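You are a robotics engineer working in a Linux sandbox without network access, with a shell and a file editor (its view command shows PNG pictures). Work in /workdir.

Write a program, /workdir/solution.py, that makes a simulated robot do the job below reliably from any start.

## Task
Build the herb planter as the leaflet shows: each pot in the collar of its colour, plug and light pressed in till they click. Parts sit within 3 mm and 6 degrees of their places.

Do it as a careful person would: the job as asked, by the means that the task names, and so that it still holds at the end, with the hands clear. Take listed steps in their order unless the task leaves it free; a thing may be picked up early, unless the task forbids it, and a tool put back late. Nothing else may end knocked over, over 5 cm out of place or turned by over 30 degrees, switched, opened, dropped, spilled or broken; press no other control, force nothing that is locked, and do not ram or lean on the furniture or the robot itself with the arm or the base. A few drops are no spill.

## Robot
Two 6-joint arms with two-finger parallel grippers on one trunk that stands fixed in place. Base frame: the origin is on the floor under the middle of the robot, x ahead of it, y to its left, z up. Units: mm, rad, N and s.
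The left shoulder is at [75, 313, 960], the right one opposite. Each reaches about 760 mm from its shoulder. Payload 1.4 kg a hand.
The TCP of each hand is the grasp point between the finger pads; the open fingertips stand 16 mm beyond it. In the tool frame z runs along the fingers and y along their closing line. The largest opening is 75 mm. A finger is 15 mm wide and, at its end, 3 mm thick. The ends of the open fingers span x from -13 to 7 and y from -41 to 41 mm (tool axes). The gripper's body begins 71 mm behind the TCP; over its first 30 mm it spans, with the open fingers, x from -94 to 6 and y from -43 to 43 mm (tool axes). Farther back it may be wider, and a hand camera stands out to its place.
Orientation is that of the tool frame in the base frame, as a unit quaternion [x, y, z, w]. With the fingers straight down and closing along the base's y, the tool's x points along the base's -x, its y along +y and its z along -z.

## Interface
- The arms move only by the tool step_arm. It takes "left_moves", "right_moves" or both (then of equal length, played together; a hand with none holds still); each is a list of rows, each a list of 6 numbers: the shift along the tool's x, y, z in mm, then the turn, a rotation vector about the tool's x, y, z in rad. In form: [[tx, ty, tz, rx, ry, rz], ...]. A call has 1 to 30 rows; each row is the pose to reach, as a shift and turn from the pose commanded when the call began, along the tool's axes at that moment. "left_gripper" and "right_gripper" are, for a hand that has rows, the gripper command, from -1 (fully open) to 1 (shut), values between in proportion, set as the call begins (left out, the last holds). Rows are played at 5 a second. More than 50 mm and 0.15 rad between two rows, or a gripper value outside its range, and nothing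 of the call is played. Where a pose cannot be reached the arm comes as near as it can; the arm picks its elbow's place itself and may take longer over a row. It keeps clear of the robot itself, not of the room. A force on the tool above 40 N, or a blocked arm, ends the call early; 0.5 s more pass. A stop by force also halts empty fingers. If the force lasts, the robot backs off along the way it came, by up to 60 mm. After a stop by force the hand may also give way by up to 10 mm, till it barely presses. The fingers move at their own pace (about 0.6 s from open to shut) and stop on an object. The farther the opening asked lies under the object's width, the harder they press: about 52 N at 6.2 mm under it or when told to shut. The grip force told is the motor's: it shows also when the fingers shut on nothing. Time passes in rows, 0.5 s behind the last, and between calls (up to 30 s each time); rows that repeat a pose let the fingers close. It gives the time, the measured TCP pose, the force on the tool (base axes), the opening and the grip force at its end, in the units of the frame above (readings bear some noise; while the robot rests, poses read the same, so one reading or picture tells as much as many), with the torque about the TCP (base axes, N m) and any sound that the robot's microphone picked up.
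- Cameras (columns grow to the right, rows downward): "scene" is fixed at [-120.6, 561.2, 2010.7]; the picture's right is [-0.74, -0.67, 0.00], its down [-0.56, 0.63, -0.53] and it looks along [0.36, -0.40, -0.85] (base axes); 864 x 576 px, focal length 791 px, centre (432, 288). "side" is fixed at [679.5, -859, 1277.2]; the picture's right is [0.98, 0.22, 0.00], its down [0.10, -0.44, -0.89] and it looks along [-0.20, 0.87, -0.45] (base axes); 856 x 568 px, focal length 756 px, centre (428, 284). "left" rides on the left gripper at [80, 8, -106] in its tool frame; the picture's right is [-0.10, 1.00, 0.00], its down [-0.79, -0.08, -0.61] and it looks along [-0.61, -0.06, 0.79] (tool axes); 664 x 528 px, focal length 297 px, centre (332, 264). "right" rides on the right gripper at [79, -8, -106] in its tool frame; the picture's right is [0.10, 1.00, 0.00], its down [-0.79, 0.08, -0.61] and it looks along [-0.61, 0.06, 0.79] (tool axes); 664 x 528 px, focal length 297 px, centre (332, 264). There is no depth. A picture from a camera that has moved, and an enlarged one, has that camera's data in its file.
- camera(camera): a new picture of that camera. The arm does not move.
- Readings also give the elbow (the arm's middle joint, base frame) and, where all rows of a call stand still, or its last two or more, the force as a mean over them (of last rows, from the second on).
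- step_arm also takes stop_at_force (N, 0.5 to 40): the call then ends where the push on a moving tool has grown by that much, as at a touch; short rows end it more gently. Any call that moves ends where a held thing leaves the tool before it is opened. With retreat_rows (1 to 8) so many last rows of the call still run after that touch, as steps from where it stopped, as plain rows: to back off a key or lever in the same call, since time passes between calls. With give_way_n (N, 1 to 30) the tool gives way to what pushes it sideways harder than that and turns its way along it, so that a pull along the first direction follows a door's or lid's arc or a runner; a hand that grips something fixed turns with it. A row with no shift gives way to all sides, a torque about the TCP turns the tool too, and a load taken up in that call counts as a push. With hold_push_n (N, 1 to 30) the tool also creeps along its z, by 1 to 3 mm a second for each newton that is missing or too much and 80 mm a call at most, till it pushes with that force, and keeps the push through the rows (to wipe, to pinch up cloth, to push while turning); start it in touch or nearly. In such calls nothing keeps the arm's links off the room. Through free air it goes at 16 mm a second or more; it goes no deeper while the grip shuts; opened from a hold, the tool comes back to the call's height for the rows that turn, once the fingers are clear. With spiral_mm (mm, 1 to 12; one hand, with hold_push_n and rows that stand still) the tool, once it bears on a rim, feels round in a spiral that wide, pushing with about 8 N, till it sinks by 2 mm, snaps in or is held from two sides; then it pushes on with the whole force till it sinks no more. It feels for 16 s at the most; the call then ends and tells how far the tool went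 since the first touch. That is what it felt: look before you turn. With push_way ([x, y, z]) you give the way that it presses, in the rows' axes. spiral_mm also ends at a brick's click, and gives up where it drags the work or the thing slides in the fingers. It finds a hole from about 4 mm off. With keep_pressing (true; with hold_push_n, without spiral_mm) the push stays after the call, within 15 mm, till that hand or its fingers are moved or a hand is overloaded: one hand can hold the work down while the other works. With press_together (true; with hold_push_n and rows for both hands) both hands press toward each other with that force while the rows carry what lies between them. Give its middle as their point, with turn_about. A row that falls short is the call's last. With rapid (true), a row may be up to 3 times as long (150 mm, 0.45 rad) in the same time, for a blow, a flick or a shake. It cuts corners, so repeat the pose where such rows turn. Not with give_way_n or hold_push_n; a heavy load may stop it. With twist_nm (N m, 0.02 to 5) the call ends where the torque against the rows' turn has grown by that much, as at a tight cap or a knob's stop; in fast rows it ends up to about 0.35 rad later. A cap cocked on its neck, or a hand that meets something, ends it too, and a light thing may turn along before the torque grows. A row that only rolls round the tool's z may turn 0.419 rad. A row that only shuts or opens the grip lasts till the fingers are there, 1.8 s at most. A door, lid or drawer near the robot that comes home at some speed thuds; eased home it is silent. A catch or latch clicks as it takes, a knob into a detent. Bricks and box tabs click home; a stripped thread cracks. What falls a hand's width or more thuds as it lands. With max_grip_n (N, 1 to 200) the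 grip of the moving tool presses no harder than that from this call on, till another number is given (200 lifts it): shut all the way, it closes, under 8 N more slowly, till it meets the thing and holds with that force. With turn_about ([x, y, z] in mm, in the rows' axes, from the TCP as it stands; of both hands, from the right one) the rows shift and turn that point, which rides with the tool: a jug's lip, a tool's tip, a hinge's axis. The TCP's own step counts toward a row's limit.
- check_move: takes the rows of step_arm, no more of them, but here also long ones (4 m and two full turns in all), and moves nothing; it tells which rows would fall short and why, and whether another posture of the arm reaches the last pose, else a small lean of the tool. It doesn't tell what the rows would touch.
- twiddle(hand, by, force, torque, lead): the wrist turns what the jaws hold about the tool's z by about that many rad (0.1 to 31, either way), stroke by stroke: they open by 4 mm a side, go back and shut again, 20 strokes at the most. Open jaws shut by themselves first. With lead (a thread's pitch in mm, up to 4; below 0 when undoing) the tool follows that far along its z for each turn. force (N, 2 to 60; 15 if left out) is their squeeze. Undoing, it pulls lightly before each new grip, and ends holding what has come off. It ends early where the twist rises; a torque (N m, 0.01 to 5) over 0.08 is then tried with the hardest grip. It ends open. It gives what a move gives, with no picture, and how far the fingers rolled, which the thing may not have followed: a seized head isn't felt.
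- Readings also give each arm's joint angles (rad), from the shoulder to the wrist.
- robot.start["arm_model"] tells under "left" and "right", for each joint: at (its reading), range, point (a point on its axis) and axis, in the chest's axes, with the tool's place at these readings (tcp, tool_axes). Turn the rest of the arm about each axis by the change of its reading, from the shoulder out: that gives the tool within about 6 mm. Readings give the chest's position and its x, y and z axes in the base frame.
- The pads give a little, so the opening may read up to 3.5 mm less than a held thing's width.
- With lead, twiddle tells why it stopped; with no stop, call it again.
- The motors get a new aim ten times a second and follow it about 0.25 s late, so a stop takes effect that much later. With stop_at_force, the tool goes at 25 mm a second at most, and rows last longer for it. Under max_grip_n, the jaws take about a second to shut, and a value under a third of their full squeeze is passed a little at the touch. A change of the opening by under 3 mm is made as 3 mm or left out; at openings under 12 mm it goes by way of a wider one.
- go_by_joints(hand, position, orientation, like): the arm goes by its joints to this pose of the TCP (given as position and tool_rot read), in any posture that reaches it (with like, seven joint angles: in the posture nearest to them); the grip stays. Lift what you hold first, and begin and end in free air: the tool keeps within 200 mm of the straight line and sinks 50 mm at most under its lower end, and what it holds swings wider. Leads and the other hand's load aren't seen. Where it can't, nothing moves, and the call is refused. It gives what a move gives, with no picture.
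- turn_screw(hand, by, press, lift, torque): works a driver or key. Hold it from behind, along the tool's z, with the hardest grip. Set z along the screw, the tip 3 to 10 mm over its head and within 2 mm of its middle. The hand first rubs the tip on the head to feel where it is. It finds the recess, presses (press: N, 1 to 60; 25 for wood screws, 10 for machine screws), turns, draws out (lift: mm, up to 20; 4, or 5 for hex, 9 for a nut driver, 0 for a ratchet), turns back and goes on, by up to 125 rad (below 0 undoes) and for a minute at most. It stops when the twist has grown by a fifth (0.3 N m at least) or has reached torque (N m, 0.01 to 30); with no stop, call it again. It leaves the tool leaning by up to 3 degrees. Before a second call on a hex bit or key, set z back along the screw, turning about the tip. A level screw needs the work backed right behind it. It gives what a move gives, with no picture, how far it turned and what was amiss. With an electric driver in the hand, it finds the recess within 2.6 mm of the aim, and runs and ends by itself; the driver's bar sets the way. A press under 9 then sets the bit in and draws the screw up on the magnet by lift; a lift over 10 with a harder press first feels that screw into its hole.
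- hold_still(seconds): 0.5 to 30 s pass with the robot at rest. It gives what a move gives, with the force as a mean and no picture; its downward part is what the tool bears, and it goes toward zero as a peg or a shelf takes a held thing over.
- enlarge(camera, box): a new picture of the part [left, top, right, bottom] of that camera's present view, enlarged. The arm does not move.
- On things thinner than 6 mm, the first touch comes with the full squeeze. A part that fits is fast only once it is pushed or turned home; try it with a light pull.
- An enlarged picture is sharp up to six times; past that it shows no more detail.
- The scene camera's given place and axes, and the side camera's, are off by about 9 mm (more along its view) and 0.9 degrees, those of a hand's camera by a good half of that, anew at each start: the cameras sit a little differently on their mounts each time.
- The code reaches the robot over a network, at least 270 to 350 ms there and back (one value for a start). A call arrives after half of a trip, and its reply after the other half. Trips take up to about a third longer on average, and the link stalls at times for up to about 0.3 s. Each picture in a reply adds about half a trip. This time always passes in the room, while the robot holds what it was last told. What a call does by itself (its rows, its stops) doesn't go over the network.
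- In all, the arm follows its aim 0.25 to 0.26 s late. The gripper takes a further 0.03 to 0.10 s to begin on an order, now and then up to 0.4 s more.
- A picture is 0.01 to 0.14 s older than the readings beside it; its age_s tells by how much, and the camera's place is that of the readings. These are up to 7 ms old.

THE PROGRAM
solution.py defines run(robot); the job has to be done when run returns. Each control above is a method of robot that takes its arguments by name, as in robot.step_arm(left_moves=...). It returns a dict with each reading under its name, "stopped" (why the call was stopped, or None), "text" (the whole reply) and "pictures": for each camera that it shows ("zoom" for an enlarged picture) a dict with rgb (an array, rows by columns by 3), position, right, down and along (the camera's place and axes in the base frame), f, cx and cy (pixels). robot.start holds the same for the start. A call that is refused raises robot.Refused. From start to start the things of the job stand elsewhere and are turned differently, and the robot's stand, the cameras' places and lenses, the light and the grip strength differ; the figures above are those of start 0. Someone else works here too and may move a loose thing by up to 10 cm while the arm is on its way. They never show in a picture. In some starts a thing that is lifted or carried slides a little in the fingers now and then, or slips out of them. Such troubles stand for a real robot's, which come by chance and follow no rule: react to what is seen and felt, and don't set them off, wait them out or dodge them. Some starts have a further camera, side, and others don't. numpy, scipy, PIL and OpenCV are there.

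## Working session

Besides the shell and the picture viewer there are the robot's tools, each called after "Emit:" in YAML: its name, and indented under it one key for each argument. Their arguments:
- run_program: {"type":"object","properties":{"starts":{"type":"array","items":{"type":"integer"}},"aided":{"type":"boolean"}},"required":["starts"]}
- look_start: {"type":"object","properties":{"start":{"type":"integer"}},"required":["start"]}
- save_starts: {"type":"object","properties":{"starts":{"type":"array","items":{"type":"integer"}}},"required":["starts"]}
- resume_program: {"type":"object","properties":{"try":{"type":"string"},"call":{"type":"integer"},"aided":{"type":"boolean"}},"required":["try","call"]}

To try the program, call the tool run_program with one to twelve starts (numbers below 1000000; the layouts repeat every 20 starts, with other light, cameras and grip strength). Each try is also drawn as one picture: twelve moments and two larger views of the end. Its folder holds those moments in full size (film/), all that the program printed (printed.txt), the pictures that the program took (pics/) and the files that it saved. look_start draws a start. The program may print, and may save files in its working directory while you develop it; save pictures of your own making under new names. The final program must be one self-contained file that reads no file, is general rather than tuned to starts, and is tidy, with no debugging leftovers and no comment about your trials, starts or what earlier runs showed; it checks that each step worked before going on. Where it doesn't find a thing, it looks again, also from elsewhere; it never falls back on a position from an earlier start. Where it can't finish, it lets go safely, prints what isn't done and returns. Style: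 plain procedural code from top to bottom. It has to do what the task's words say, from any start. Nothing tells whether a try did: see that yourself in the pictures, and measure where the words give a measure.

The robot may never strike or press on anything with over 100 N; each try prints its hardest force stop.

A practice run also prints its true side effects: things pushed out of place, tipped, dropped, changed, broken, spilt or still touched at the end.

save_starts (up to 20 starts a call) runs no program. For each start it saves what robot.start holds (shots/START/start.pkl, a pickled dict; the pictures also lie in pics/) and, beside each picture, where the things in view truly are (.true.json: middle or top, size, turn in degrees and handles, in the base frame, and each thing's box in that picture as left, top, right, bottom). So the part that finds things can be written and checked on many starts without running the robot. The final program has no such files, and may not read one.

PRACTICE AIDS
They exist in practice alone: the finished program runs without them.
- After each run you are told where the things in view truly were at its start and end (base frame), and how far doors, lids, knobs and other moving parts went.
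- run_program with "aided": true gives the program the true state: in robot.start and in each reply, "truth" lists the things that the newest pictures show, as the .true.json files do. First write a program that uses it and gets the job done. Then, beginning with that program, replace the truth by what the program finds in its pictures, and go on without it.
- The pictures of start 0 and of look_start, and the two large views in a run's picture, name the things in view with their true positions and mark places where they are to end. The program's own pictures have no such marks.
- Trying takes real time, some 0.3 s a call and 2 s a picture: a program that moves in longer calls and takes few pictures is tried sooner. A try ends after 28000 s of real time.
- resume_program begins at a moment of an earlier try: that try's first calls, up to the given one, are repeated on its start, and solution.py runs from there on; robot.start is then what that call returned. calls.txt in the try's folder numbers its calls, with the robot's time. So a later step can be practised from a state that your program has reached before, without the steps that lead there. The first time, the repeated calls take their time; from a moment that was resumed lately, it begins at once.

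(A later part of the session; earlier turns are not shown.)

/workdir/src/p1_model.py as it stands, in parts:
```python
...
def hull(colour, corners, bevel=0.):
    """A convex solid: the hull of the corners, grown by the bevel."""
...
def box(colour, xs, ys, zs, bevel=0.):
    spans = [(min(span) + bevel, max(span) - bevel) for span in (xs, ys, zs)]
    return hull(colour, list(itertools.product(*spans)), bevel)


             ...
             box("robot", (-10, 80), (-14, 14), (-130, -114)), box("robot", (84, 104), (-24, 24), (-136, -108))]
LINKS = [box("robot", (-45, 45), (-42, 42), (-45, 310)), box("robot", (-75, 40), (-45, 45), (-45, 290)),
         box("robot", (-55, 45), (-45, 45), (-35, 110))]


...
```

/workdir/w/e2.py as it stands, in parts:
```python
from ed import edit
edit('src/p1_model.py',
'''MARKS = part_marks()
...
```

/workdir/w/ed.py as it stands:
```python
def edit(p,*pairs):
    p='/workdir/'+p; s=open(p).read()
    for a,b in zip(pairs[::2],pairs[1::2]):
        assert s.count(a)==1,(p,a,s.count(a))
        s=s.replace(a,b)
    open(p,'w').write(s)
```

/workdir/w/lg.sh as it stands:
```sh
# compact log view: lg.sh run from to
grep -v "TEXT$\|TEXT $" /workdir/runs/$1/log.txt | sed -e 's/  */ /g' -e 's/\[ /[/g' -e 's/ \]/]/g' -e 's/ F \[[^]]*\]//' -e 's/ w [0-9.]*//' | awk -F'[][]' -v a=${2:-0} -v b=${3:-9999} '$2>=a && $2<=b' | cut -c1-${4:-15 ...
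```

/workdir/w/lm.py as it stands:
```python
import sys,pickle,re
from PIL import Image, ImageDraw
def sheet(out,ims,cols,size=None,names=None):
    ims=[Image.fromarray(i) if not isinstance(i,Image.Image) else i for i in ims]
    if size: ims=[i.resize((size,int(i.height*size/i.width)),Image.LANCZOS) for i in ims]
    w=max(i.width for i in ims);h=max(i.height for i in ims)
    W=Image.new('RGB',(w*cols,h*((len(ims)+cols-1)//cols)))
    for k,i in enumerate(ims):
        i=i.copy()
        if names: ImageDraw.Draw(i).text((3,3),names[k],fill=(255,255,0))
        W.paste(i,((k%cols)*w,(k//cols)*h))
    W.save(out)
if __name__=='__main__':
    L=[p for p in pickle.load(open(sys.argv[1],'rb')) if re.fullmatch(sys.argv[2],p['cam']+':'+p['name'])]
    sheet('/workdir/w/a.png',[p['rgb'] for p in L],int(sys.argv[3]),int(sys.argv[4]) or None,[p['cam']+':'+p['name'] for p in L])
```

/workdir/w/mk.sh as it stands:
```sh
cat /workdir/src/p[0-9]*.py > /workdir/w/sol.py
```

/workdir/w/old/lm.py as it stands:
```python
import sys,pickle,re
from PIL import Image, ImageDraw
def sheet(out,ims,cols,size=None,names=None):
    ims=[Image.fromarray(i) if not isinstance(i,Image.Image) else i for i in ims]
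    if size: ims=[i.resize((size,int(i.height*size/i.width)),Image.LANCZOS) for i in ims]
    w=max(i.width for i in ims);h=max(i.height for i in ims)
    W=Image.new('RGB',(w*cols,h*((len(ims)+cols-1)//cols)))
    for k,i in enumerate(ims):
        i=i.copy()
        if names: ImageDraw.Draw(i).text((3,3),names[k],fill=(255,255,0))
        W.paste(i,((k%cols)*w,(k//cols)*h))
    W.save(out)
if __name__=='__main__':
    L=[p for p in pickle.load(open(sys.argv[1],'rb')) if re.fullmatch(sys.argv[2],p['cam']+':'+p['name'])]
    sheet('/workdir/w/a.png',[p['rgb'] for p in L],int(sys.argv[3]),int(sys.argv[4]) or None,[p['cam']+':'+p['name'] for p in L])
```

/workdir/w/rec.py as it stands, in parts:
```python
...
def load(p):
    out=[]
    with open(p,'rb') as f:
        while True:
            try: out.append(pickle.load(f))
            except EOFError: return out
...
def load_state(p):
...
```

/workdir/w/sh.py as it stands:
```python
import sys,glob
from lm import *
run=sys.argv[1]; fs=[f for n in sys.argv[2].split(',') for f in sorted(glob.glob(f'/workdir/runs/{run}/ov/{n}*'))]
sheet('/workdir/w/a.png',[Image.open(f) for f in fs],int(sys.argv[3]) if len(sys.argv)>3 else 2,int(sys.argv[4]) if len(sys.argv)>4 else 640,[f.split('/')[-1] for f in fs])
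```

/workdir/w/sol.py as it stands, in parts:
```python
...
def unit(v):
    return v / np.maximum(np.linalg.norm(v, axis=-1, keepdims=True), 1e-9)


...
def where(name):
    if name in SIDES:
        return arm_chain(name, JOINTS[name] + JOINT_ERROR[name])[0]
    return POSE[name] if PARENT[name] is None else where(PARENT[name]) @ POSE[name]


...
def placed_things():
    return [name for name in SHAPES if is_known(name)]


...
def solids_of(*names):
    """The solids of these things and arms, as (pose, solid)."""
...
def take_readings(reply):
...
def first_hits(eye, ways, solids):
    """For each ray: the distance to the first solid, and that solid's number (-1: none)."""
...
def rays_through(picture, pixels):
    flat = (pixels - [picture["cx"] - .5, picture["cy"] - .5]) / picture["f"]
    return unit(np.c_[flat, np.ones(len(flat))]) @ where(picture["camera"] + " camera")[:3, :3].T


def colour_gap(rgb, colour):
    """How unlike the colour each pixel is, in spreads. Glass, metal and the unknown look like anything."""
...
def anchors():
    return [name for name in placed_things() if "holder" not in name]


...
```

```bash
cd /workdir/w; sh lg.sh 042_start86 138 192 140; echo; sh lg.sh 042_start81 0 24 140;  sh lg.sh 042_start81 140 152 140
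```

```text
[138] travel r miss [7.1 -2.2 7.9] 
[143] fit sc tro:92/97/2 
[143] fit sc tro:116/121/5 
[143] fit le tro:140/165/0 dL [-2.6 -2.4 1.1]
[143] fit ri tro:63/108/0 dR [-1.4 0.1 -0.7]
[143] fit si tro:105/147/0 
[143] STOCK done: ['deck']
[143] PLAN parsley pot left w51 | head -15 lean 55 | head -38 lean 55 to deck t 387
[144] travel r miss [6.9 -1.2 7.7] 
[145] grip l (68.9,) 69.5 0.1
[146] travel l miss [6.4 4.5 12.7] 
[148] fit lesc dec:24/41/0 par:268/297/14 at [514.6 277.2 761.6 0. -0.3 -90.2] dL [0.5 2.8 -0.9]
[149] glide l miss [3.7 1.1 6.7] 
[152] settle l miss [0.1 0.1 0.2] 
[154] fit lesc dec:34/35/0 par:211/266/8 at [514.5 277.1 761.6 0. -0.3 -90.2] dL [0.4 -1. 0.2]
[155] glide l miss [0.9 1.1 1.7] 
[156] settle l miss [0.5 -0.1 0.2] 
[157] fit le dec:0/0/0 par:85/87/0 at [514.5 277. 761.6 0. -0.3 -90.2] dL [-0.4 0.2 0.1]
[158] settle l miss [-0.2 0.1 -0.1] 
[159] grip l (0, 7) 50.2 8.5
[160] TEXT stopped in row 13 (left hand): the held thing left the tool; the commanded pose is now the measured one
[160] PRINT Trouble: the left arm fell short: stopped in row 13 (left hand): the held thing left the tool; the commanded pose is now the mea
[160] STATE 160
[161] grip l (0, 7) 0.0 44.6
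[162] grip l (37.5,) 38.0 0.1
[163] travel l miss [0.1 -2.2 -4.1] 
[164] travel r miss [7.9 -2.2 8.7] 
[169] fit sc tro:92/97/0 
[169] fit sc tro:116/121/5 
[169] fit le tro:169/191/0 dL [-1. -1.8 0.3]
[169] fit ri tro:78/114/0 dR [-0.2 -0.3 -0.6]
[169] fit si tro:115/148/0 
[169] fit scsclerisi par:45/199/24 dL [0. 0. 0.] dR [0. 0. 0.]
[169] fit scsclerisi par:9/212/48 dL [0. 0. 0.] dR [0. 0. 0.]
[169] fit scsclerisi par:15/186/48 dL [0. 0. 0.] dR [0. 0. 0.]
[169] fit scsclerisi par:34/188/4 dL [0. 0. 0.] dR [0. 0. 0.]
[169] fit scsclerisi par:37/188/16 dL [0. 0. 0.] dR [0. 0. 0.]
[169] fit scsclerisi par:45/178/17 dL [0. 0. 0.] dR [0. 0. 0.]
[169] fit scsclerisi par:41/157/13 dL [0. 0. 0.] dR [0. 0. 0.]
[169] fit scsclerisi par:28/169/27 dL [0. 0. 0.] dR [0. 0. 0.]
[169] fit scsclerisi par:37/162/8 dL [0. 0. 0.] dR [0. 0. 0.]
[169] fit scsclerisi par:21/162/11 dL [0. 0. 0.] dR [0. 0. 0.]
[169] fit scsclerisi par:23/173/12 dL [0. 0. 0.] dR [0. 0. 0.]
[169] fit scsclerisi par:23/207/16 dL [0. 0. 0.] dR [0. 0. 0.]
[169] fit scsclerisi par:22/194/25 dL [0. 0. 0.] dR [0. 0. 0.]
[169] fit scsclerisi par:28/169/16 dL [0. 0. 0.] dR [0. 0. 0.]
[169] fit scsclerisi par:18/220/11 dL [0. 0. 0.] dR [0. 0. 0.]
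[169] fit scsclerisi par:35/163/23 dL [0. 0. 0.] dR [0. 0. 0.]
[169] fit scsclerisi par:39/199/17 dL [0. 0. 0.] dR [0. 0. 0.]
[169] fit scsclerisi par:32/186/11 dL [0. 0. 0.] dR [0. 0. 0.]
[169] FIND parsley pot False 
[170] travel l miss [-4.4 3.2 0.1] 
[171] travel r miss [1.8 0.9 5.8] 
[176] fit sc tro:94/97/1 
[176] fit sc tro:116/121/5 
[176] fit le tro:85/121/0 dL [-0.4 2.3 -0.5]
[176] fit ri tro:80/105/0 dR [0.7 0.5 -0.1]
[176] fit si tro:118/148/0 
[176] fit scsclerisi par:18/237/25 dL [0. 0. 0.] dR [0. 0. 0.]
[176] fit scsclerisi par:46/233/33 dL [0. 0. 0.] dR [0. 0. 0.]
[176] fit scsclerisi par:13/231/40 dL [0. 0. 0.] dR [0. 0. 0.]
[176] fit scsclerisi par:31/177/5 dL [0. 0. 0.] dR [0. 0. 0.]
[176] fit scsclerisi par:29/184/13 dL [0. 0. 0.] dR [0. 0. 0.]
[176] fit scsclerisi par:43/168/7 dL [0. 0. 0.] dR [0. 0. 0.]
[176] fit scsclerisi par:27/184/6 dL [0. 0. 0.] dR [0. 0. 0.]
[176] fit scsclerisi par:32/222/14 dL [0. 0. 0.] dR [0. 0. 0.]
[176] fit scsclerisi par:27/184/14 dL [0. 0. 0.] dR [0. 0. 0.]
[176] fit scsclerisi par:32/218/4 dL [0. 0. 0.] dR [0. 0. 0.]
[176] fit scsclerisi par:28/208/15 dL [0. 0. 0.] dR [0. 0. 0.]
[176] fit scsclerisi par:27/209/24 dL [0. 0. 0.] dR [0. 0. 0.]
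[176] fit scsclerisi par:22/191/20 dL [0. 0. 0.] dR [0. 0. 0.]
[176] fit scsclerisi par:30/182/6 dL [0. 0. 0.] dR [0. 0. 0.]
[176] fit scsclerisi par:17/158/17 dL [0. 0. 0.] dR [0. 0. 0.]
[176] fit scsclerisi par:22/182/12 dL [0. 0. 0.] dR [0. 0. 0.]
[176] fit scsclerisi par:42/169/25 dL [0. 0. 0.] dR [0. 0. 0.]
[176] fit scsclerisi par:49/200/12 dL [0. 0. 0.] dR [0. 0. 0.]
[176] FIND parsley pot False 
[177] travel l miss [1.3 1.8 1.3] 
[178] travel r miss [4.4 -7.1 6.5] 
[183] fit sc tro:94/97/1 
[183] fit sc tro:116/121/5 
[183] fit le tro:0/0/0 dL [0. 0. 0.]
[183] fit ri tro:0/0/0 dR [0.8 -0.6 0.2]
[183] fit si tro:27/45/2 
[183] fit scsclerisi par:8/150/5 dL [0. 0. 0.] dR [0. 0. 0.]
[183] fit scsclerisi par:6/117/0 dL [0. 0. 0.] dR [0. 0. 0.]
[183] fit scsclerisi par:3/97/0 dL [0. 0. 0.] dR [0. 0. 0.]
[183] fit scsclerisi par:23/107/0 dL [0. 0. 0.] dR [0. 0. 0.]
[183] fit scsclerisi par:11/93/4 dL [0. 0. 0.] dR [0. 0. 0.]
[183] fit scsclerisi par:18/109/10 dL [0. 0. 0.] dR [0. 0. 0.]
[183] fit scsclerisi par:26/103/2 dL [0. 0. 0.] dR [0. 0. 0.]
[183] fit scsclerisi par:23/104/1 dL [0. 0. 0.] dR [0. 0. 0.]
[183] fit scsclerisi par:16/101/9 dL [0. 0. 0.] dR [0. 0. 0.]
[183] fit scsclerisi par:16/111/5 dL [0. 0. 0.] dR [0. 0. 0.]
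[183] fit scsclerisi par:11/119/0 dL [0. 0. 0.] dR [0. 0. 0.]
[183] fit scsclerisi par:9/71/3 dL [0. 0. 0.] dR [0. 0. 0.]
[183] fit scsclerisi par:17/117/8 dL [0. 0. 0.] dR [0. 0. 0.]
[183] fit scsclerisi par:14/74/5 dL [0. 0. 0.] dR [0. 0. 0.]
[183] fit scsclerisi par:24/115/19 dL [0. 0. 0.] dR [0. 0. 0.]
[183] fit scsclerisi par:11/104/3 dL [0. 0. 0.] dR [0. 0. 0.]
[183] fit scsclerisi par:13/65/1 dL [0. 0. 0.] dR [0. 0. 0.]
[183] fit scsclerisi par:9/122/3 dL [0. 0. 0.] dR [0. 0. 0.]
[183] FIND parsley pot False 
[184] travel l miss [-4. 3.2 1.] 
[185] travel r miss [4.4 -1.4 7.2] 
[190] fit sc tro:94/97/1 
[190] fit sc tro:116/121/5 
[190] fit le tro:49/52/0 dL [0.1 -0.2 -0.3]
[190] fit ri tro:72/76/0 dR [-0.6 -0.8 -0.3]
[190] fit si tro:118/148/0 
[190] fit scsclerisi par:12/191/6 dL [0. 0. 0.] dR [0. 0. 0.]
[190] fit scsclerisi par:13/161/13 dL [0. 0. 0.] dR [0. 0. 0.]
[190] fit scsclerisi par:49/177/24 dL [0. 0. 0.] dR [0. 0. 0.]
[190] fit scsclerisi par:16/145/5 dL [0. 0. 0.] dR [0. 0. 0.]
[190] fit scsclerisi par:7/97/5 dL [0. 0. 0.] dR [0. 0. 0.]
[190] fit scsclerisi par:9/103/1 dL [0. 0. 0.] dR [0. 0. 0.]
[190] fit scsclerisi par:22/150/14 dL [0. 0. 0.] dR [0. 0. 0.]
[190] fit scsclerisi par:6/87/7 dL [0. 0. 0.] dR [0. 0. 0.]
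[190] fit scsclerisi par:4/81/0 dL [0. 0. 0.] dR [0. 0. 0.]
[190] fit scsclerisi par:30/151/11 dL [0. 0. 0.] dR [0. 0. 0.]
[190] fit scsclerisi par:5/89/0 dL [0. 0. 0.] dR [0. 0. 0.]
[190] fit scsclerisi par:18/156/9 dL [0. 0. 0.] dR [0. 0. 0.]
[190] fit scsclerisi par:9/110/5 dL [0. 0. 0.] dR [0. 0. 0.]
[190] fit scsclerisi par:30/161/8 dL [0. 0. 0.] dR [0. 0. 0.]
[190] fit scsclerisi par:3/118/2 dL [0. 0. 0.] dR [0. 0. 0.]
[190] fit scsclerisi par:7/82/0 dL [0. 0. 0.] dR [0. 0. 0.]
[190] fit scsclerisi par:7/83/5 dL [0. 0. 0.] dR [0. 0. 0.]
[190] fit scsclerisi par:23/137/13 dL [0. 0. 0.] dR [0. 0. 0.]
[190] FIND parsley pot False 
[190] PRINT Trouble: not found: parsley pot
[190] STATE 190
[191] travel l miss [3.2 0.5 0.2] 
[192] travel r miss [9.1 -2.7 6.1] 

[0] STATE 0
[1] travel l miss [-0.4 1.4 -0.9] 
[2] travel r miss [-0. -0.2 1.2] 
[3] fit sc boa:319/365/15 
[3] fit sc boa:318/365/15 
[3] fit sc boa:319/365/15 
[3] fit sc boa:318/365/15 
[5] fit sc boa:210/261/18 
[5] fit sc boa:299/325/4 
[5] fit scsc tro:142/173/0 
[5] fit scsc tro:47/170/23 
[5] fit scsc tro:51/170/26 
[5] fit scsc tro:142/173/0 
[5] fit scsc tro:42/152/63 
[5] fit scsc tro:5/141/46 
[5] FIND trough True [568.5 -62.2 745.9 0.1 0.1 -89.3]
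[5] fit scsc dec:507/586/3 
[5] FIND deck True [535.8 182.4 759.6 0.2 -0.2 0.3]
[5] fit scsc lig:21/138/22 
[5] fit scsc lig:41/161/24 
[5] fit scsc lig:23/163/24 
[5] fit scsc lig:42/163/25 
[5] fit scsc lig:26/185/49 
[5] fit scsc lig:101/103/0 
[5] FIND light True [626.6 -353.5 747.7 2. -1.6 -89.4]
[5] fit scsc gau:25/33/0 
[5] fit scsc gau:11/53/1 
[5] fit scsc gau:13/51/0 
[5] FIND gauge True [568.8 286.7 748.4 -0.4 0.7 -89.5]
[5] fit scsc plu:16/16/0 
[5] fit scsc plu:0/0/0 
[5] fit scsc plu:0/0/0 
[5] FIND plug True [495.2 -315. 746.6 -0. -0. -89.5]
[5] fit scsc par:5/81/16 
[5] fit scsc par:6/64/10 
[5] fit scsc par:6/57/2 
[5] FIND parsley pot False 
[5] fit scsc chi:58/67/0 
[5] FIND chive pot True [420.1 -310.2 746.6 0.1 -0.2 -89.5]
[5] fit scsc thy:65/72/2 
[5] FIND thyme pot True [409.6 288.8 746.5 -0.1 -0. -89.5]
[5] fit scsc bas:64/73/2 
[5] FIND basil pot True [421. -395.9 746.8 0.1 -0.2 -89.5]
[6] travel l miss [-1.3 2.9 -2.] 
[7] fit le lef:91/99/0 dL [-0. 0. 0.]
[8] travel r miss [-3.2 -0.6 -1.5] 
[9] fit ri rig:91/95/0 dR [-0. 0. 0.]
[10] travel l miss [-0.6 1.9 -1.4] 
[11] travel r miss [-2.5 0.1 -1.5] 
[16] fit sc tro:68/88/0 
[16] fit sc tro:48/63/0 
[16] fit le tro:66/103/0 dL [-2. -1.5 -4.8]
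[16] fit ri tro:81/99/0 dR [1.8 -6.7 -2.9]
[16] fit si tro:22/69/0 
[16] fit scsclerisi par:7/128/21 dL [0. 0. 0.] dR [0. 0. 0.]
[16] fit scsclerisi par:123/247/72 dL [0.2 -0.1 -0.2] dR [-0. -0.2 -0.3]
[16] fit scsclerisi par:4/108/40 dL [0. 0. 0.] dR [0. 0. 0.]
[16] FIND parsley pot True [511.8 279. 762. -0.1 0.1 -89.9]
[16] STOCK done: []
[16] PLAN deck left w52 | head 8 lean 25 | head -82 lean 25 to board t 42
[17] travel r miss [-1.1 1.4 -0.1] 
[18] grip l (69.8,) 69.9 0.1
[19] travel l miss [-6. 1.3 4.5] 
[21] fit lesc tro:103/143/8 dec:445/630/26 at [552.8 173.1 773.9 0.1 -0.4 -0.1] dL [6. -3.7 2.3]
[22] glide l miss [1.9 -1.9 -0.5] 
[140] travel l miss [2.7 -3. 0.2] 
[141] travel r miss [8.1 -2. 6.1] 
[146] fit sc tro:72/88/9 
[146] fit sc tro:51/63/7 
[146] fit le tro:103/156/0 dL [-0.5 -2.3 0.2]
[146] fit ri tro:70/125/1 dR [0.6 0.2 -1.3]
[146] fit si tro:43/126/2 
[146] STOCK done: ['deck']
[146] PLAN parsley pot left w51 | head -8 lean 60 | head -37 lean 60 to deck t 422
[147] travel r miss [5.1 -1.3 4.] 
[148] grip l (68.9,) 69.5 0.0
[149] travel l miss [5.6 0.2 12.3] 
[151] fit lesc dec:117/136/0 par:76/213/88 at [514. 278. 762.5 -0.1 -0.1 -90.1] dL [1. 1. -1.3]
[151] PRINT Trouble: the parsley pot is not where it was
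[151] STATE 151
[152] travel l miss [2.9 1.7 -1.3] 
```

View /workdir/runs/042_start86/film.png

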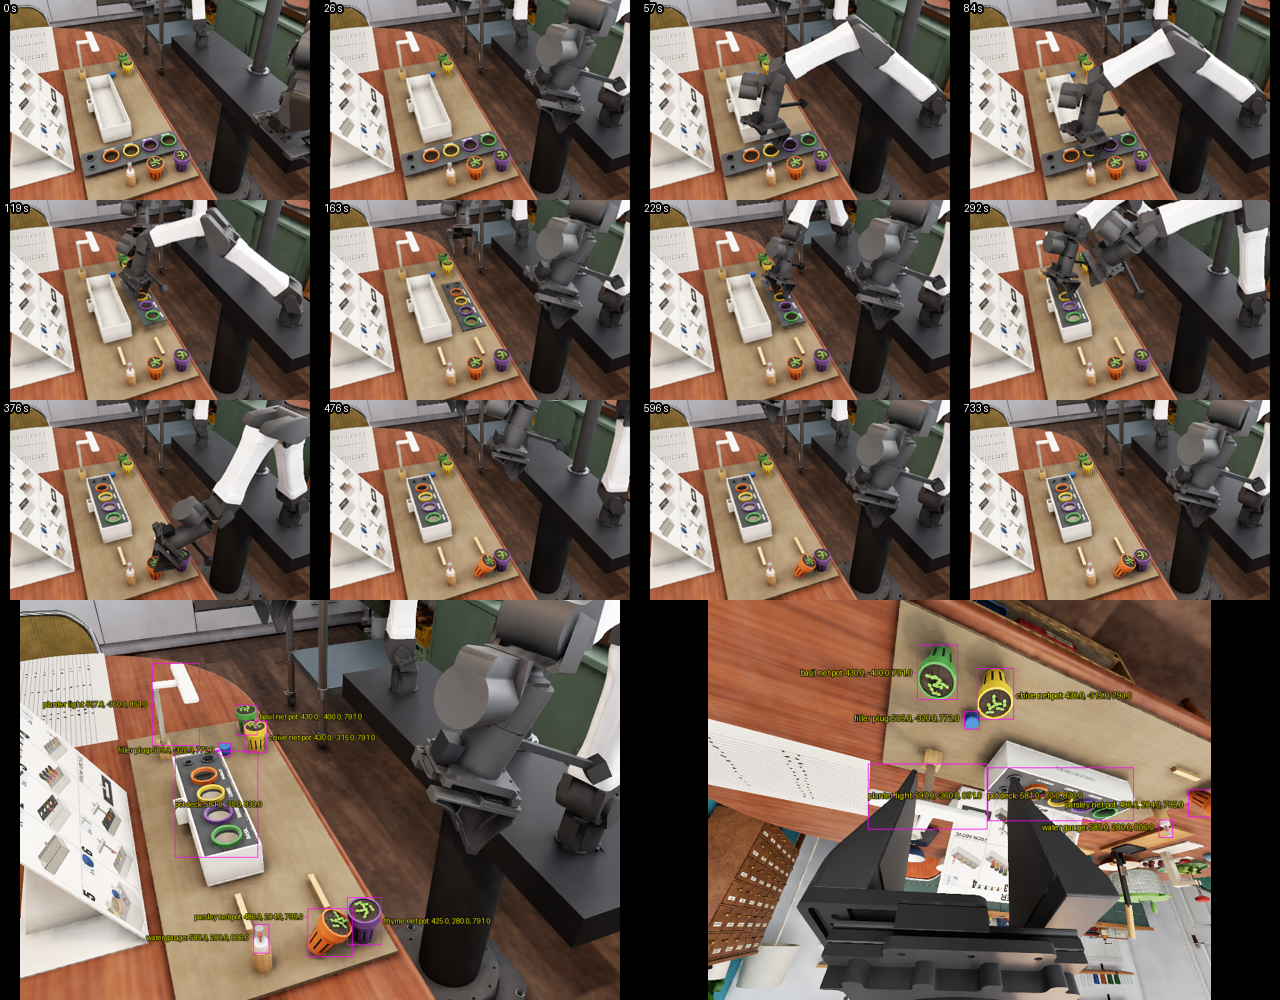

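```bash
cd /workdir/w; cat > c1.py <<'E'
import sys,glob,pickle,rec,sol as S,numpy as np,cv2,re
out=[]
runs=sorted(glob.glob('/workdir/runs/03[39]*/rec.pkl')+glob.glob('/workdir/runs/04[02]*/rec.pkl'))[int(sys.argv[1])::2]
for rp in runs:
    d=rp[:-8]; L=rec.load(rp); ns=sorted(int(re.findall(r'state(\d+)',f)[0]) for f in glob.glob(d+'/state[0-9]*.pkl'))
    for n in [n for n in ns if n>0][:7:1]:
        try: rec.load_state(f'{d}/state{n}.pkl')
        except Exception as e: continue
        if any(S.PARENT.get(k) in S.SIDES for k in S.SPECS): continue
        for m,k,r in L[n+1:n+22]:
            if m=='step_arm':
                S.take_readings(r)
                if k.get('left_gripper',0)==1 or k.get('right_gripper',0)==1: break
                continue
            p=dict(r['pictures']['zoom' if m=='enlarge' else k['camera']],camera=k['camera'])
            M=S.fit([p],S.anchors(),3); H,W=p['rgb'].shape[:2]
            px=np.mgrid[2:W:4,2:H:4].T; own=[(nm,s) for nm in [*S.SIDES,*S.placed_things()] for s in S.solids_of(nm)]
            far,hit=S.first_hits(S.where(p['camera']+' camera')[:3,3],S.rays_through(p,px.reshape(-1,2)),[s for _,s in own]); hit=hit.reshape(px.shape[:2])
            col=np.array([s[1]['colour'] for _,s in own]+['u'])[hit]; nm=np.array([nm for nm,_ in own]+['u'])[hit]
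            for c in ('orange','yellow','green','purple','blue','soil','white','deck'):
                ok=np.isin(nm,[t for t in M if M[t][0].sum()>.3*M[t][1].sum()+5])
                mk=cv2.erode(np.uint8((col==c)&ok),np.ones((3,3)))>0
                v=p['rgb'][px[mk][:,1],px[mk][:,0]]
                if len(v)>10: out.append((d.split('/')[-1],n,p['camera'],c,v[np.random.permutation(len(v))[:150]]))
pickle.dump(out,open(f'col{sys.argv[1]}.pkl','wb'))
E
(python c1.py 0 & python c1.py 1; wait) 2>&1 | tail -5; ls -la col?.pkl
```

```text
Still running in the background as job /tmp/bash_jobs.1000/49af3859defe (pid 10673).
```

```bash
cat /tmp/bash_jobs.1000/49af3859defe/rc /tmp/bash_jobs.1000/49af3859defe/stdout /tmp/bash_jobs.1000/49af3859defe/stderr 2>&1; ps aux | grep c1.py | head -4; ls -la /workdir/w/col?.pkl
```

```text
cat: /tmp/bash_jobs.1000/49af3859defe/rc: No such file or directory
agent    10706  0.0  0.0   4320  2692 ?        S    11:00   0:00 grep c1.pyls: cannot access '/workdir/w/col?.pkl': No such file or directory
```

```bash
cd /workdir/w; cat /tmp/bash_jobs.1000/49af3859defe/stdout | tail -3; cat > c2.py <<'E'
import pickle,numpy as np,sol as S,cv2
D=pickle.load(open('col0.pkl','rb'))+pickle.load(open('col1.pkl','rb'))
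tiles=[]
for c in ('orange','yellow','green','purple','blue','soil'):
    v=np.vstack([d[4] for d in D if d[3]==c]).astype(float); logs=np.log(v+12); L=logs.mean(1); a=logs[:,0]-logs[:,1]; b=logs[:,2]-logs[:,1]
    m=S.COLOURS[c]; u=S.unit(np.array(m[2:4])); al=a*u[0]+b*u[1]; ac=b*u[0]-a*u[1]
    print(c,len(v),'model L',m[:2],'chroma %.2f'%np.hypot(*m[2:4]),m[4:])
    for lo in np.arange(3.4,5.6,.2):
        k=(L>=lo)&(L<lo+.2)&(al>.25*np.hypot(*m[2:4]))
        if k.sum()>60: print('   L %.1f n %5d along %s across %s gap>4.5 %.2f'%(lo+.1,k.sum(),np.percentile(al[k],[10,50,90]).round(2),np.percentile(ac[k],[10,50,90]).round(2),(S.colour_gap(v[k],c)>4.5).mean()))
E
python c2.py
```

```text
-rw-r--r-- 1 agent agent 1159456 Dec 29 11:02 col0.pkl
-rw-r--r-- 1 agent agent 1245965 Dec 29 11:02 col1.pkl
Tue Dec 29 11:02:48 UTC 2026
orange 43097 model L (4.45, 0.5) chroma 1.07 (0.2, 0.09)
   L 3.5 n   628 along [0.67 1.25 1.51] across [0.01 0.16 0.29] gap>4.5 0.11
   L 3.7 n  1172 along [1.02 1.26 1.62] across [-0.12  0.03  0.16] gap>4.5 0.02
   L 3.9 n  2247 along [1.   1.22 1.49] across [-0.12  0.02  0.12] gap>4.5 0.04
   L 4.1 n  4611 along [0.99 1.2  1.35] across [-0.08  0.02  0.11] gap>4.5 0.01
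   L 4.3 n  8092 along [0.96 1.17 1.29] across [-0.06  0.01  0.1 ] gap>4.5 0.00
   L 4.5 n 10249 along [0.91 1.08 1.19] across [-0.07  0.    0.1 ] gap>4.5 0.00
   L 4.7 n  7994 along [0.83 0.99 1.12] across [-0.09 -0.02  0.08] gap>4.5 0.00
   L 4.9 n  2749 along [0.65 0.8  0.9 ] across [-0.14 -0.05  0.07] gap>4.5 0.01
   L 5.1 n  2818 along [0.54 0.66 0.79] across [-0.2  -0.11  0.02] gap>4.5 0.01
   L 5.3 n   664 along [0.41 0.51 0.58] across [-0.16 -0.1  -0.  ] gap>4.5 0.01
yellow 50923 model L (4.9, 0.45) chroma 1.01 (0.22, 0.08)
   L 3.5 n   716 along [0.55 1.3  1.49] across [0.04 0.14 0.26] gap>4.5 0.19
   L 3.7 n   829 along [0.73 1.58 1.77] across [0.01 0.1  0.2 ] gap>4.5 0.17
   L 3.9 n  1183 along [1.17 1.44 1.99] across [-0.01  0.08  0.23] gap>4.5 0.31
   L 4.1 n  1621 along [1.14 1.36 1.75] across [-0.    0.08  0.21] gap>4.5 0.10
   L 4.3 n  2801 along [1.08 1.33 1.57] across [-0.01  0.06  0.15] gap>4.5 0.01
   L 4.5 n  5744 along [1.01 1.27 1.41] across [-0.01  0.05  0.11] gap>4.5 0.00
   L 4.7 n 10319 along [1.02 1.22 1.31] across [-0.03  0.02  0.08] gap>4.5 0.00
   L 4.9 n 15782 along [0.94 1.14 1.22] across [-0.06 -0.02  0.04] gap>4.5 0.00
   L 5.1 n  6986 along [0.72 0.98 1.11] across [-0.06 -0.02  0.04] gap>4.5 0.00
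   L 5.3 n  2662 along [0.56 0.69 0.86] across [-0.07 -0.02  0.02] gap>4.5 0.00
   L 5.5 n   126 along [0.39 0.49 0.53] across [-0.08 -0.07 -0.04] gap>4.5 0.00
green 54691 model L (4.7, 0.55) chroma 0.76 (0.2, 0.08)
   L 3.5 n  1449 along [0.35 0.87 1.19] across [-0.11  0.05  0.19] gap>4.5 0.03
   L 3.7 n  2335 along [0.67 0.98 1.14] across [-0.12  0.04  0.16] gap>4.5 0.00
   L 3.9 n  3899 along [0.74 0.97 1.08] across [-0.11  0.    0.13] gap>4.5 0.00
   L 4.1 n  6696 along [0.81 0.96 1.05] across [-0.1  -0.01  0.09] gap>4.5 0.00
   L 4.3 n 10838 along [0.78 0.95 1.02] across [-0.1  -0.03  0.05] gap>4.5 0.00
   L 4.5 n 13897 along [0.79 0.93 0.98] across [-0.1  -0.05  0.02] gap>4.5 0.00
   L 4.7 n  8447 along [0.77 0.9  0.95] across [-0.09 -0.04  0.02] gap>4.5 0.00
   L 4.9 n  1761 along [0.58 0.75 0.88] across [-0.08 -0.03  0.04] gap>4.5 0.00
   L 5.1 n  1390 along [0.47 0.56 0.69] across [-0.06 -0.02  0.05] gap>4.5 0.00
   L 5.3 n   373 along [0.39 0.42 0.5 ] across [-0.05  0.02  0.07] gap>4.5 0.00
purple 52614 model L (4.6, 0.6) chroma 0.59 (0.15, 0.07)
   L 3.5 n  1051 along [0.31 0.69 0.91] across [-0.17 -0.04  0.08] gap>4.5 0.05
   L 3.7 n  1958 along [0.48 0.72 0.9 ] across [-0.17 -0.02  0.08] gap>4.5 0.02
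   L 3.9 n  2879 along [0.57 0.72 0.87] across [-0.11  0.02  0.1 ] gap>4.5 0.01
   L 4.1 n  5774 along [0.56 0.71 0.82] across [-0.11  0.    0.09] gap>4.5 0.00
   L 4.3 n  9721 along [0.58 0.71 0.79] across [-0.09  0.02  0.09] gap>4.5 0.00
   L 4.5 n 11988 along [0.59 0.71 0.78] across [-0.07  0.04  0.1 ] gap>4.5 0.00
   L 4.7 n  9945 along [0.57 0.71 0.76] across [-0.08  0.04  0.1 ] gap>4.5 0.00
   L 4.9 n  2538 along [0.47 0.62 0.73] across [-0.03  0.04  0.1 ] gap>4.5 0.00
   L 5.1 n  2631 along [0.39 0.5  0.58] across [-0.04  0.01  0.07] gap>4.5 0.00
   L 5.3 n  1008 along [0.34 0.41 0.52] across [-0.03  0.01  0.06] gap>4.5 0.00
blue 20617 model L (4.8, 0.45) chroma 0.65 (0.15, 0.08)
   L 3.5 n    74 along [0.85 0.97 1.41] across [-0.14 -0.04  0.11] gap>4.5 0.22
   L 3.7 n   383 along [0.75 0.86 1.37] across [-0.11 -0.05  0.12] gap>4.5 0.15
   L 3.9 n   690 along [0.73 0.85 0.99] across [-0.11 -0.05  0.01] gap>4.5 0.02
   L 4.1 n  1314 along [0.75 0.82 0.92] across [-0.11 -0.06 -0.01] gap>4.5 0.00
   L 4.3 n  1556 along [0.7  0.77 0.88] across [-0.11 -0.07 -0.03] gap>4.5 0.00
   L 4.5 n  2767 along [0.69 0.75 0.82] across [-0.1  -0.07 -0.02] gap>4.5 0.00
   L 4.7 n  2115 along [0.63 0.7  0.78] across [-0.08 -0.04 -0.01] gap>4.5 0.00
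   L 4.9 n  7437 along [0.57 0.63 0.69] across [-0.04  0.03  0.06] gap>4.5 0.00
   L 5.1 n  4150 along [0.51 0.56 0.63] across [-0.02  0.02  0.05] gap>4.5 0.00
   L 5.3 n   100 along [0.47 0.51 0.56] across [-0.02  0.02  0.04] gap>4.5 0.00
soil 105385 model L (4.3, 0.4) chroma 0.28 (0.09, 0.06)
   L 3.5 n  2683 along [0.19 0.61 1.13] across [-1.3  -0.58  0.01] gap>4.5 0.62
   L 3.7 n  4685 along [0.17 0.36 0.9 ] across [-0.95 -0.18  0.02] gap>4.5 0.46
   L 3.9 n  9146 along [0.16 0.31 0.64] across [-0.64 -0.04  0.04] gap>4.5 0.28
   L 4.1 n 15225 along [0.19 0.28 0.52] across [-0.49 -0.01  0.04] gap>4.5 0.20
   L 4.3 n 21701 along [0.21 0.27 0.43] across [-0.36  0.01  0.05] gap>4.5 0.13
   L 4.5 n 15407 along [0.22 0.27 0.43] across [-0.54  0.02  0.05] gap>4.5 0.20
   L 4.7 n  4705 along [0.23 0.36 0.5 ] across [-0.77 -0.45  0.04] gap>4.5 0.70
   L 4.9 n  5400 along [0.29 0.39 0.48] across [-0.76 -0.59 -0.38] gap>4.5 0.98
   L 5.1 n 12542 along [0.28 0.37 0.44] across [-0.65 -0.54 -0.41] gap>4.5 1.00
   L 5.3 n  9275 along [0.24 0.31 0.37] across [-0.52 -0.44 -0.35] gap>4.5 1.00
   L 5.5 n  1044 along [0.17 0.22 0.26] across [-0.35 -0.29 -0.19] gap>4.5 0.89
```

```bash
cd /workdir/w; python sh.py 042_start81 151,163 2 640; ls ../runs/042_start81/ov | grep -E "^(151|163)"
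```

```text
151_0left.jpg
151_1scene.jpg
163_0left.jpg
163_1scene.jpg
```

View /workdir/w/a.png

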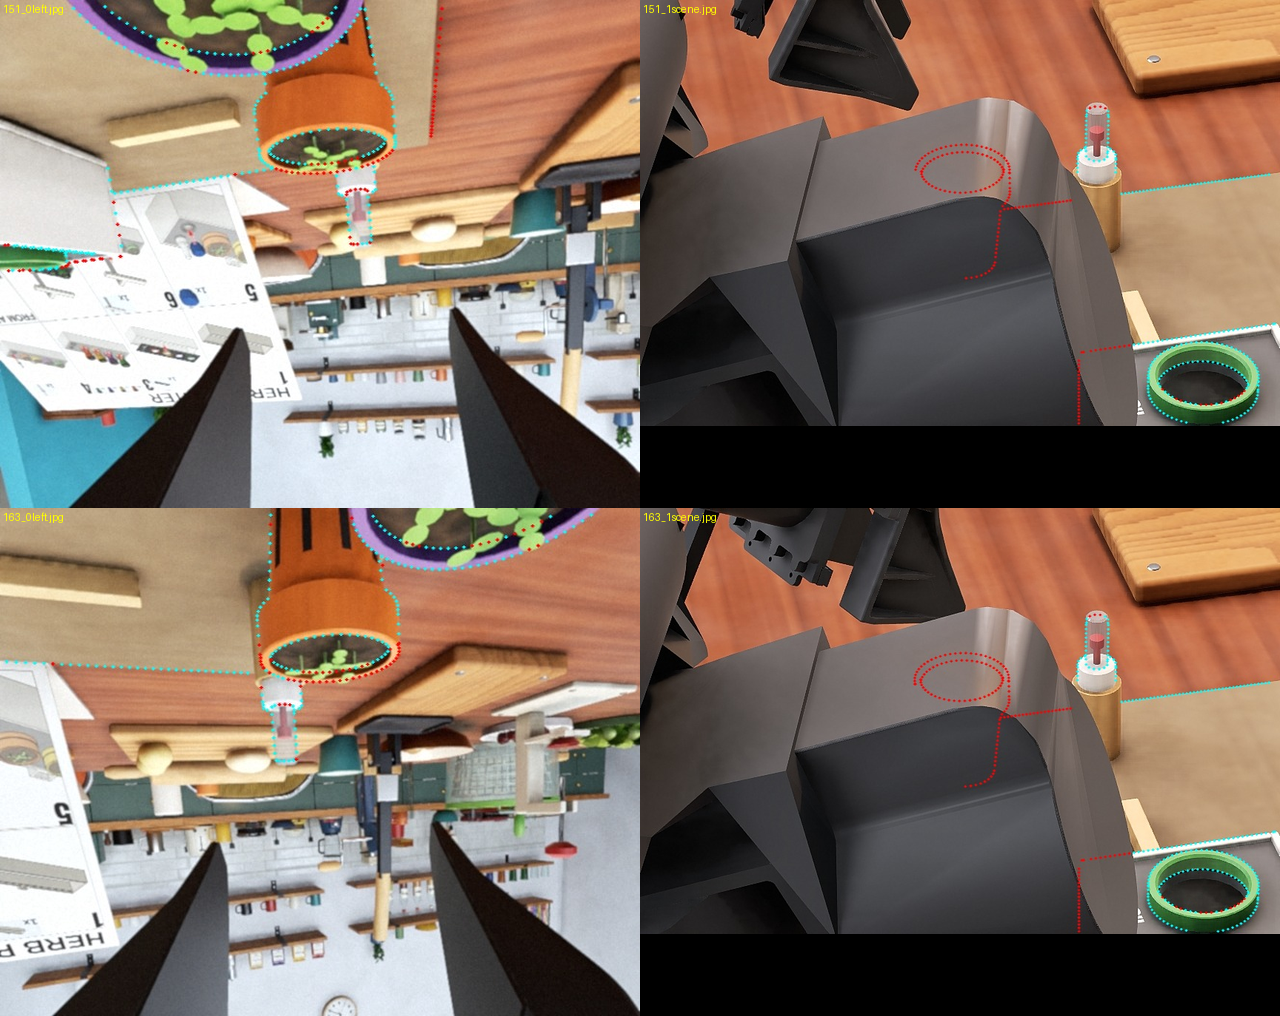

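```bash
cd /workdir/w; cat > a1.py <<'E'
import sys,rec,sol as S,numpy as np,cv2
def sil(p,solids):
    H,W=p['rgb'].shape[:2]; px=np.mgrid[1:W:2,1:H:2].T
    hit=S.first_hits(S.where(p['camera']+' camera')[:3,3],S.rays_through(p,px.reshape(-1,2)),solids)[1].reshape(px.shape[:2])
    hit=cv2.resize(np.uint8(hit+1),(W,H),interpolation=0); im=np.uint8(255*(p['rgb']/255.)**.6)
    e=cv2.morphologyEx(hit,cv2.MORPH_GRADIENT,np.ones((2,2)))>0; im[e]=(0,255,255); return im
if __name__=='__main__':
  if len(sys.argv)>2: exec(sys.argv[2])
  ims=[]
  for spec in sys.argv[1].split(','):
    run,n,cam=spec.split(':'); n=int(n); L=rec.load(f'/workdir/runs/{run}/rec.pkl'); rec.load_state(f'/workdir/runs/{run}/state{n}.pkl')
    for m,k,r in L[n+1:]:
        if m=='step_arm': S.take_readings(r); continue
        p=dict(r['pictures']['zoom' if m=='enlarge' else k['camera']],camera=k['camera'])
        if p['camera']==cam: break
    ims.append(cv2.resize(sil(p,S.solids_of('left','right')),(660,440),interpolation=cv2.INTER_AREA))
  cv2.imwrite('a.png',np.vstack([np.hstack(ims[i:i+2]) for i in range(0,len(ims),2)])[...,::-1])
E
ls ../runs/042_start81/state*.pkl ../runs/042_start86/state*.pkl | xargs -n1 basename | tr '\n' ' '; python a1.py 042_start81:151:scene,042_start81:151:side,042_start86:160:scene,042_start86:160:side
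```

```text
state0.pkl state139.pkl state151.pkl state163.pkl state175.pkl state187.pkl state199.pkl state70.pkl states.pkl state0.pkl state136.pkl state160.pkl state190.pkl state218.pkl state246.pkl state274.pkl state302.pkl state65.pkl states.pkl 
```

View /workdir/w/a.png

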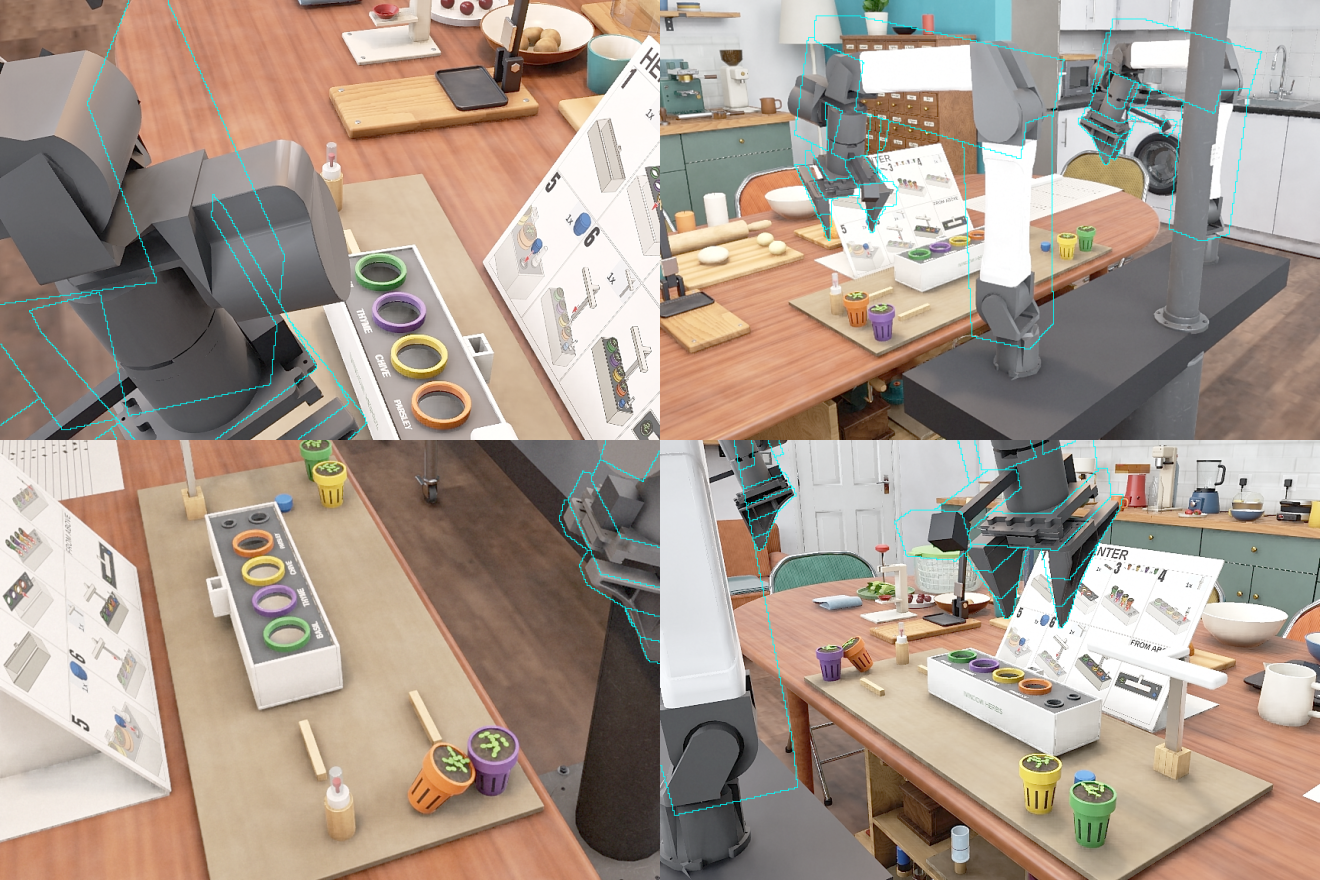

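```bash
cd /workdir/w; python - <<'E'
from ed import edit
edit('src/p1_model.py','''LINKS = [box("robot", (-45, 45), (-42, 42), (-45, 310)), box("robot", (-75, 40), (-45, 45), (-45, 290)),
         box("robot", (-55, 45), (-45, 45), (-35, 110))]''','''LINKS = [box("robot", (-45, 45), (-42, 42), (-45, 310)), box("robot", (-75, 40), (-45, 45), (-45, 290)),
         hull("robot", [(x, y, z) for x, z in ((45, -38), (45, 110), (-108, 110), (-108, 35), (-55, -38))
                        for y in (-45, 45)])]''')
E
sh mk.sh; python a1.py 042_start81:151:scene,042_start81:151:side,040_start61:298:scene,040_start61:367:side,033_start58:0:scene,033_start53:0:side 2>&1 | tail -3
```

```text
(no output)
```

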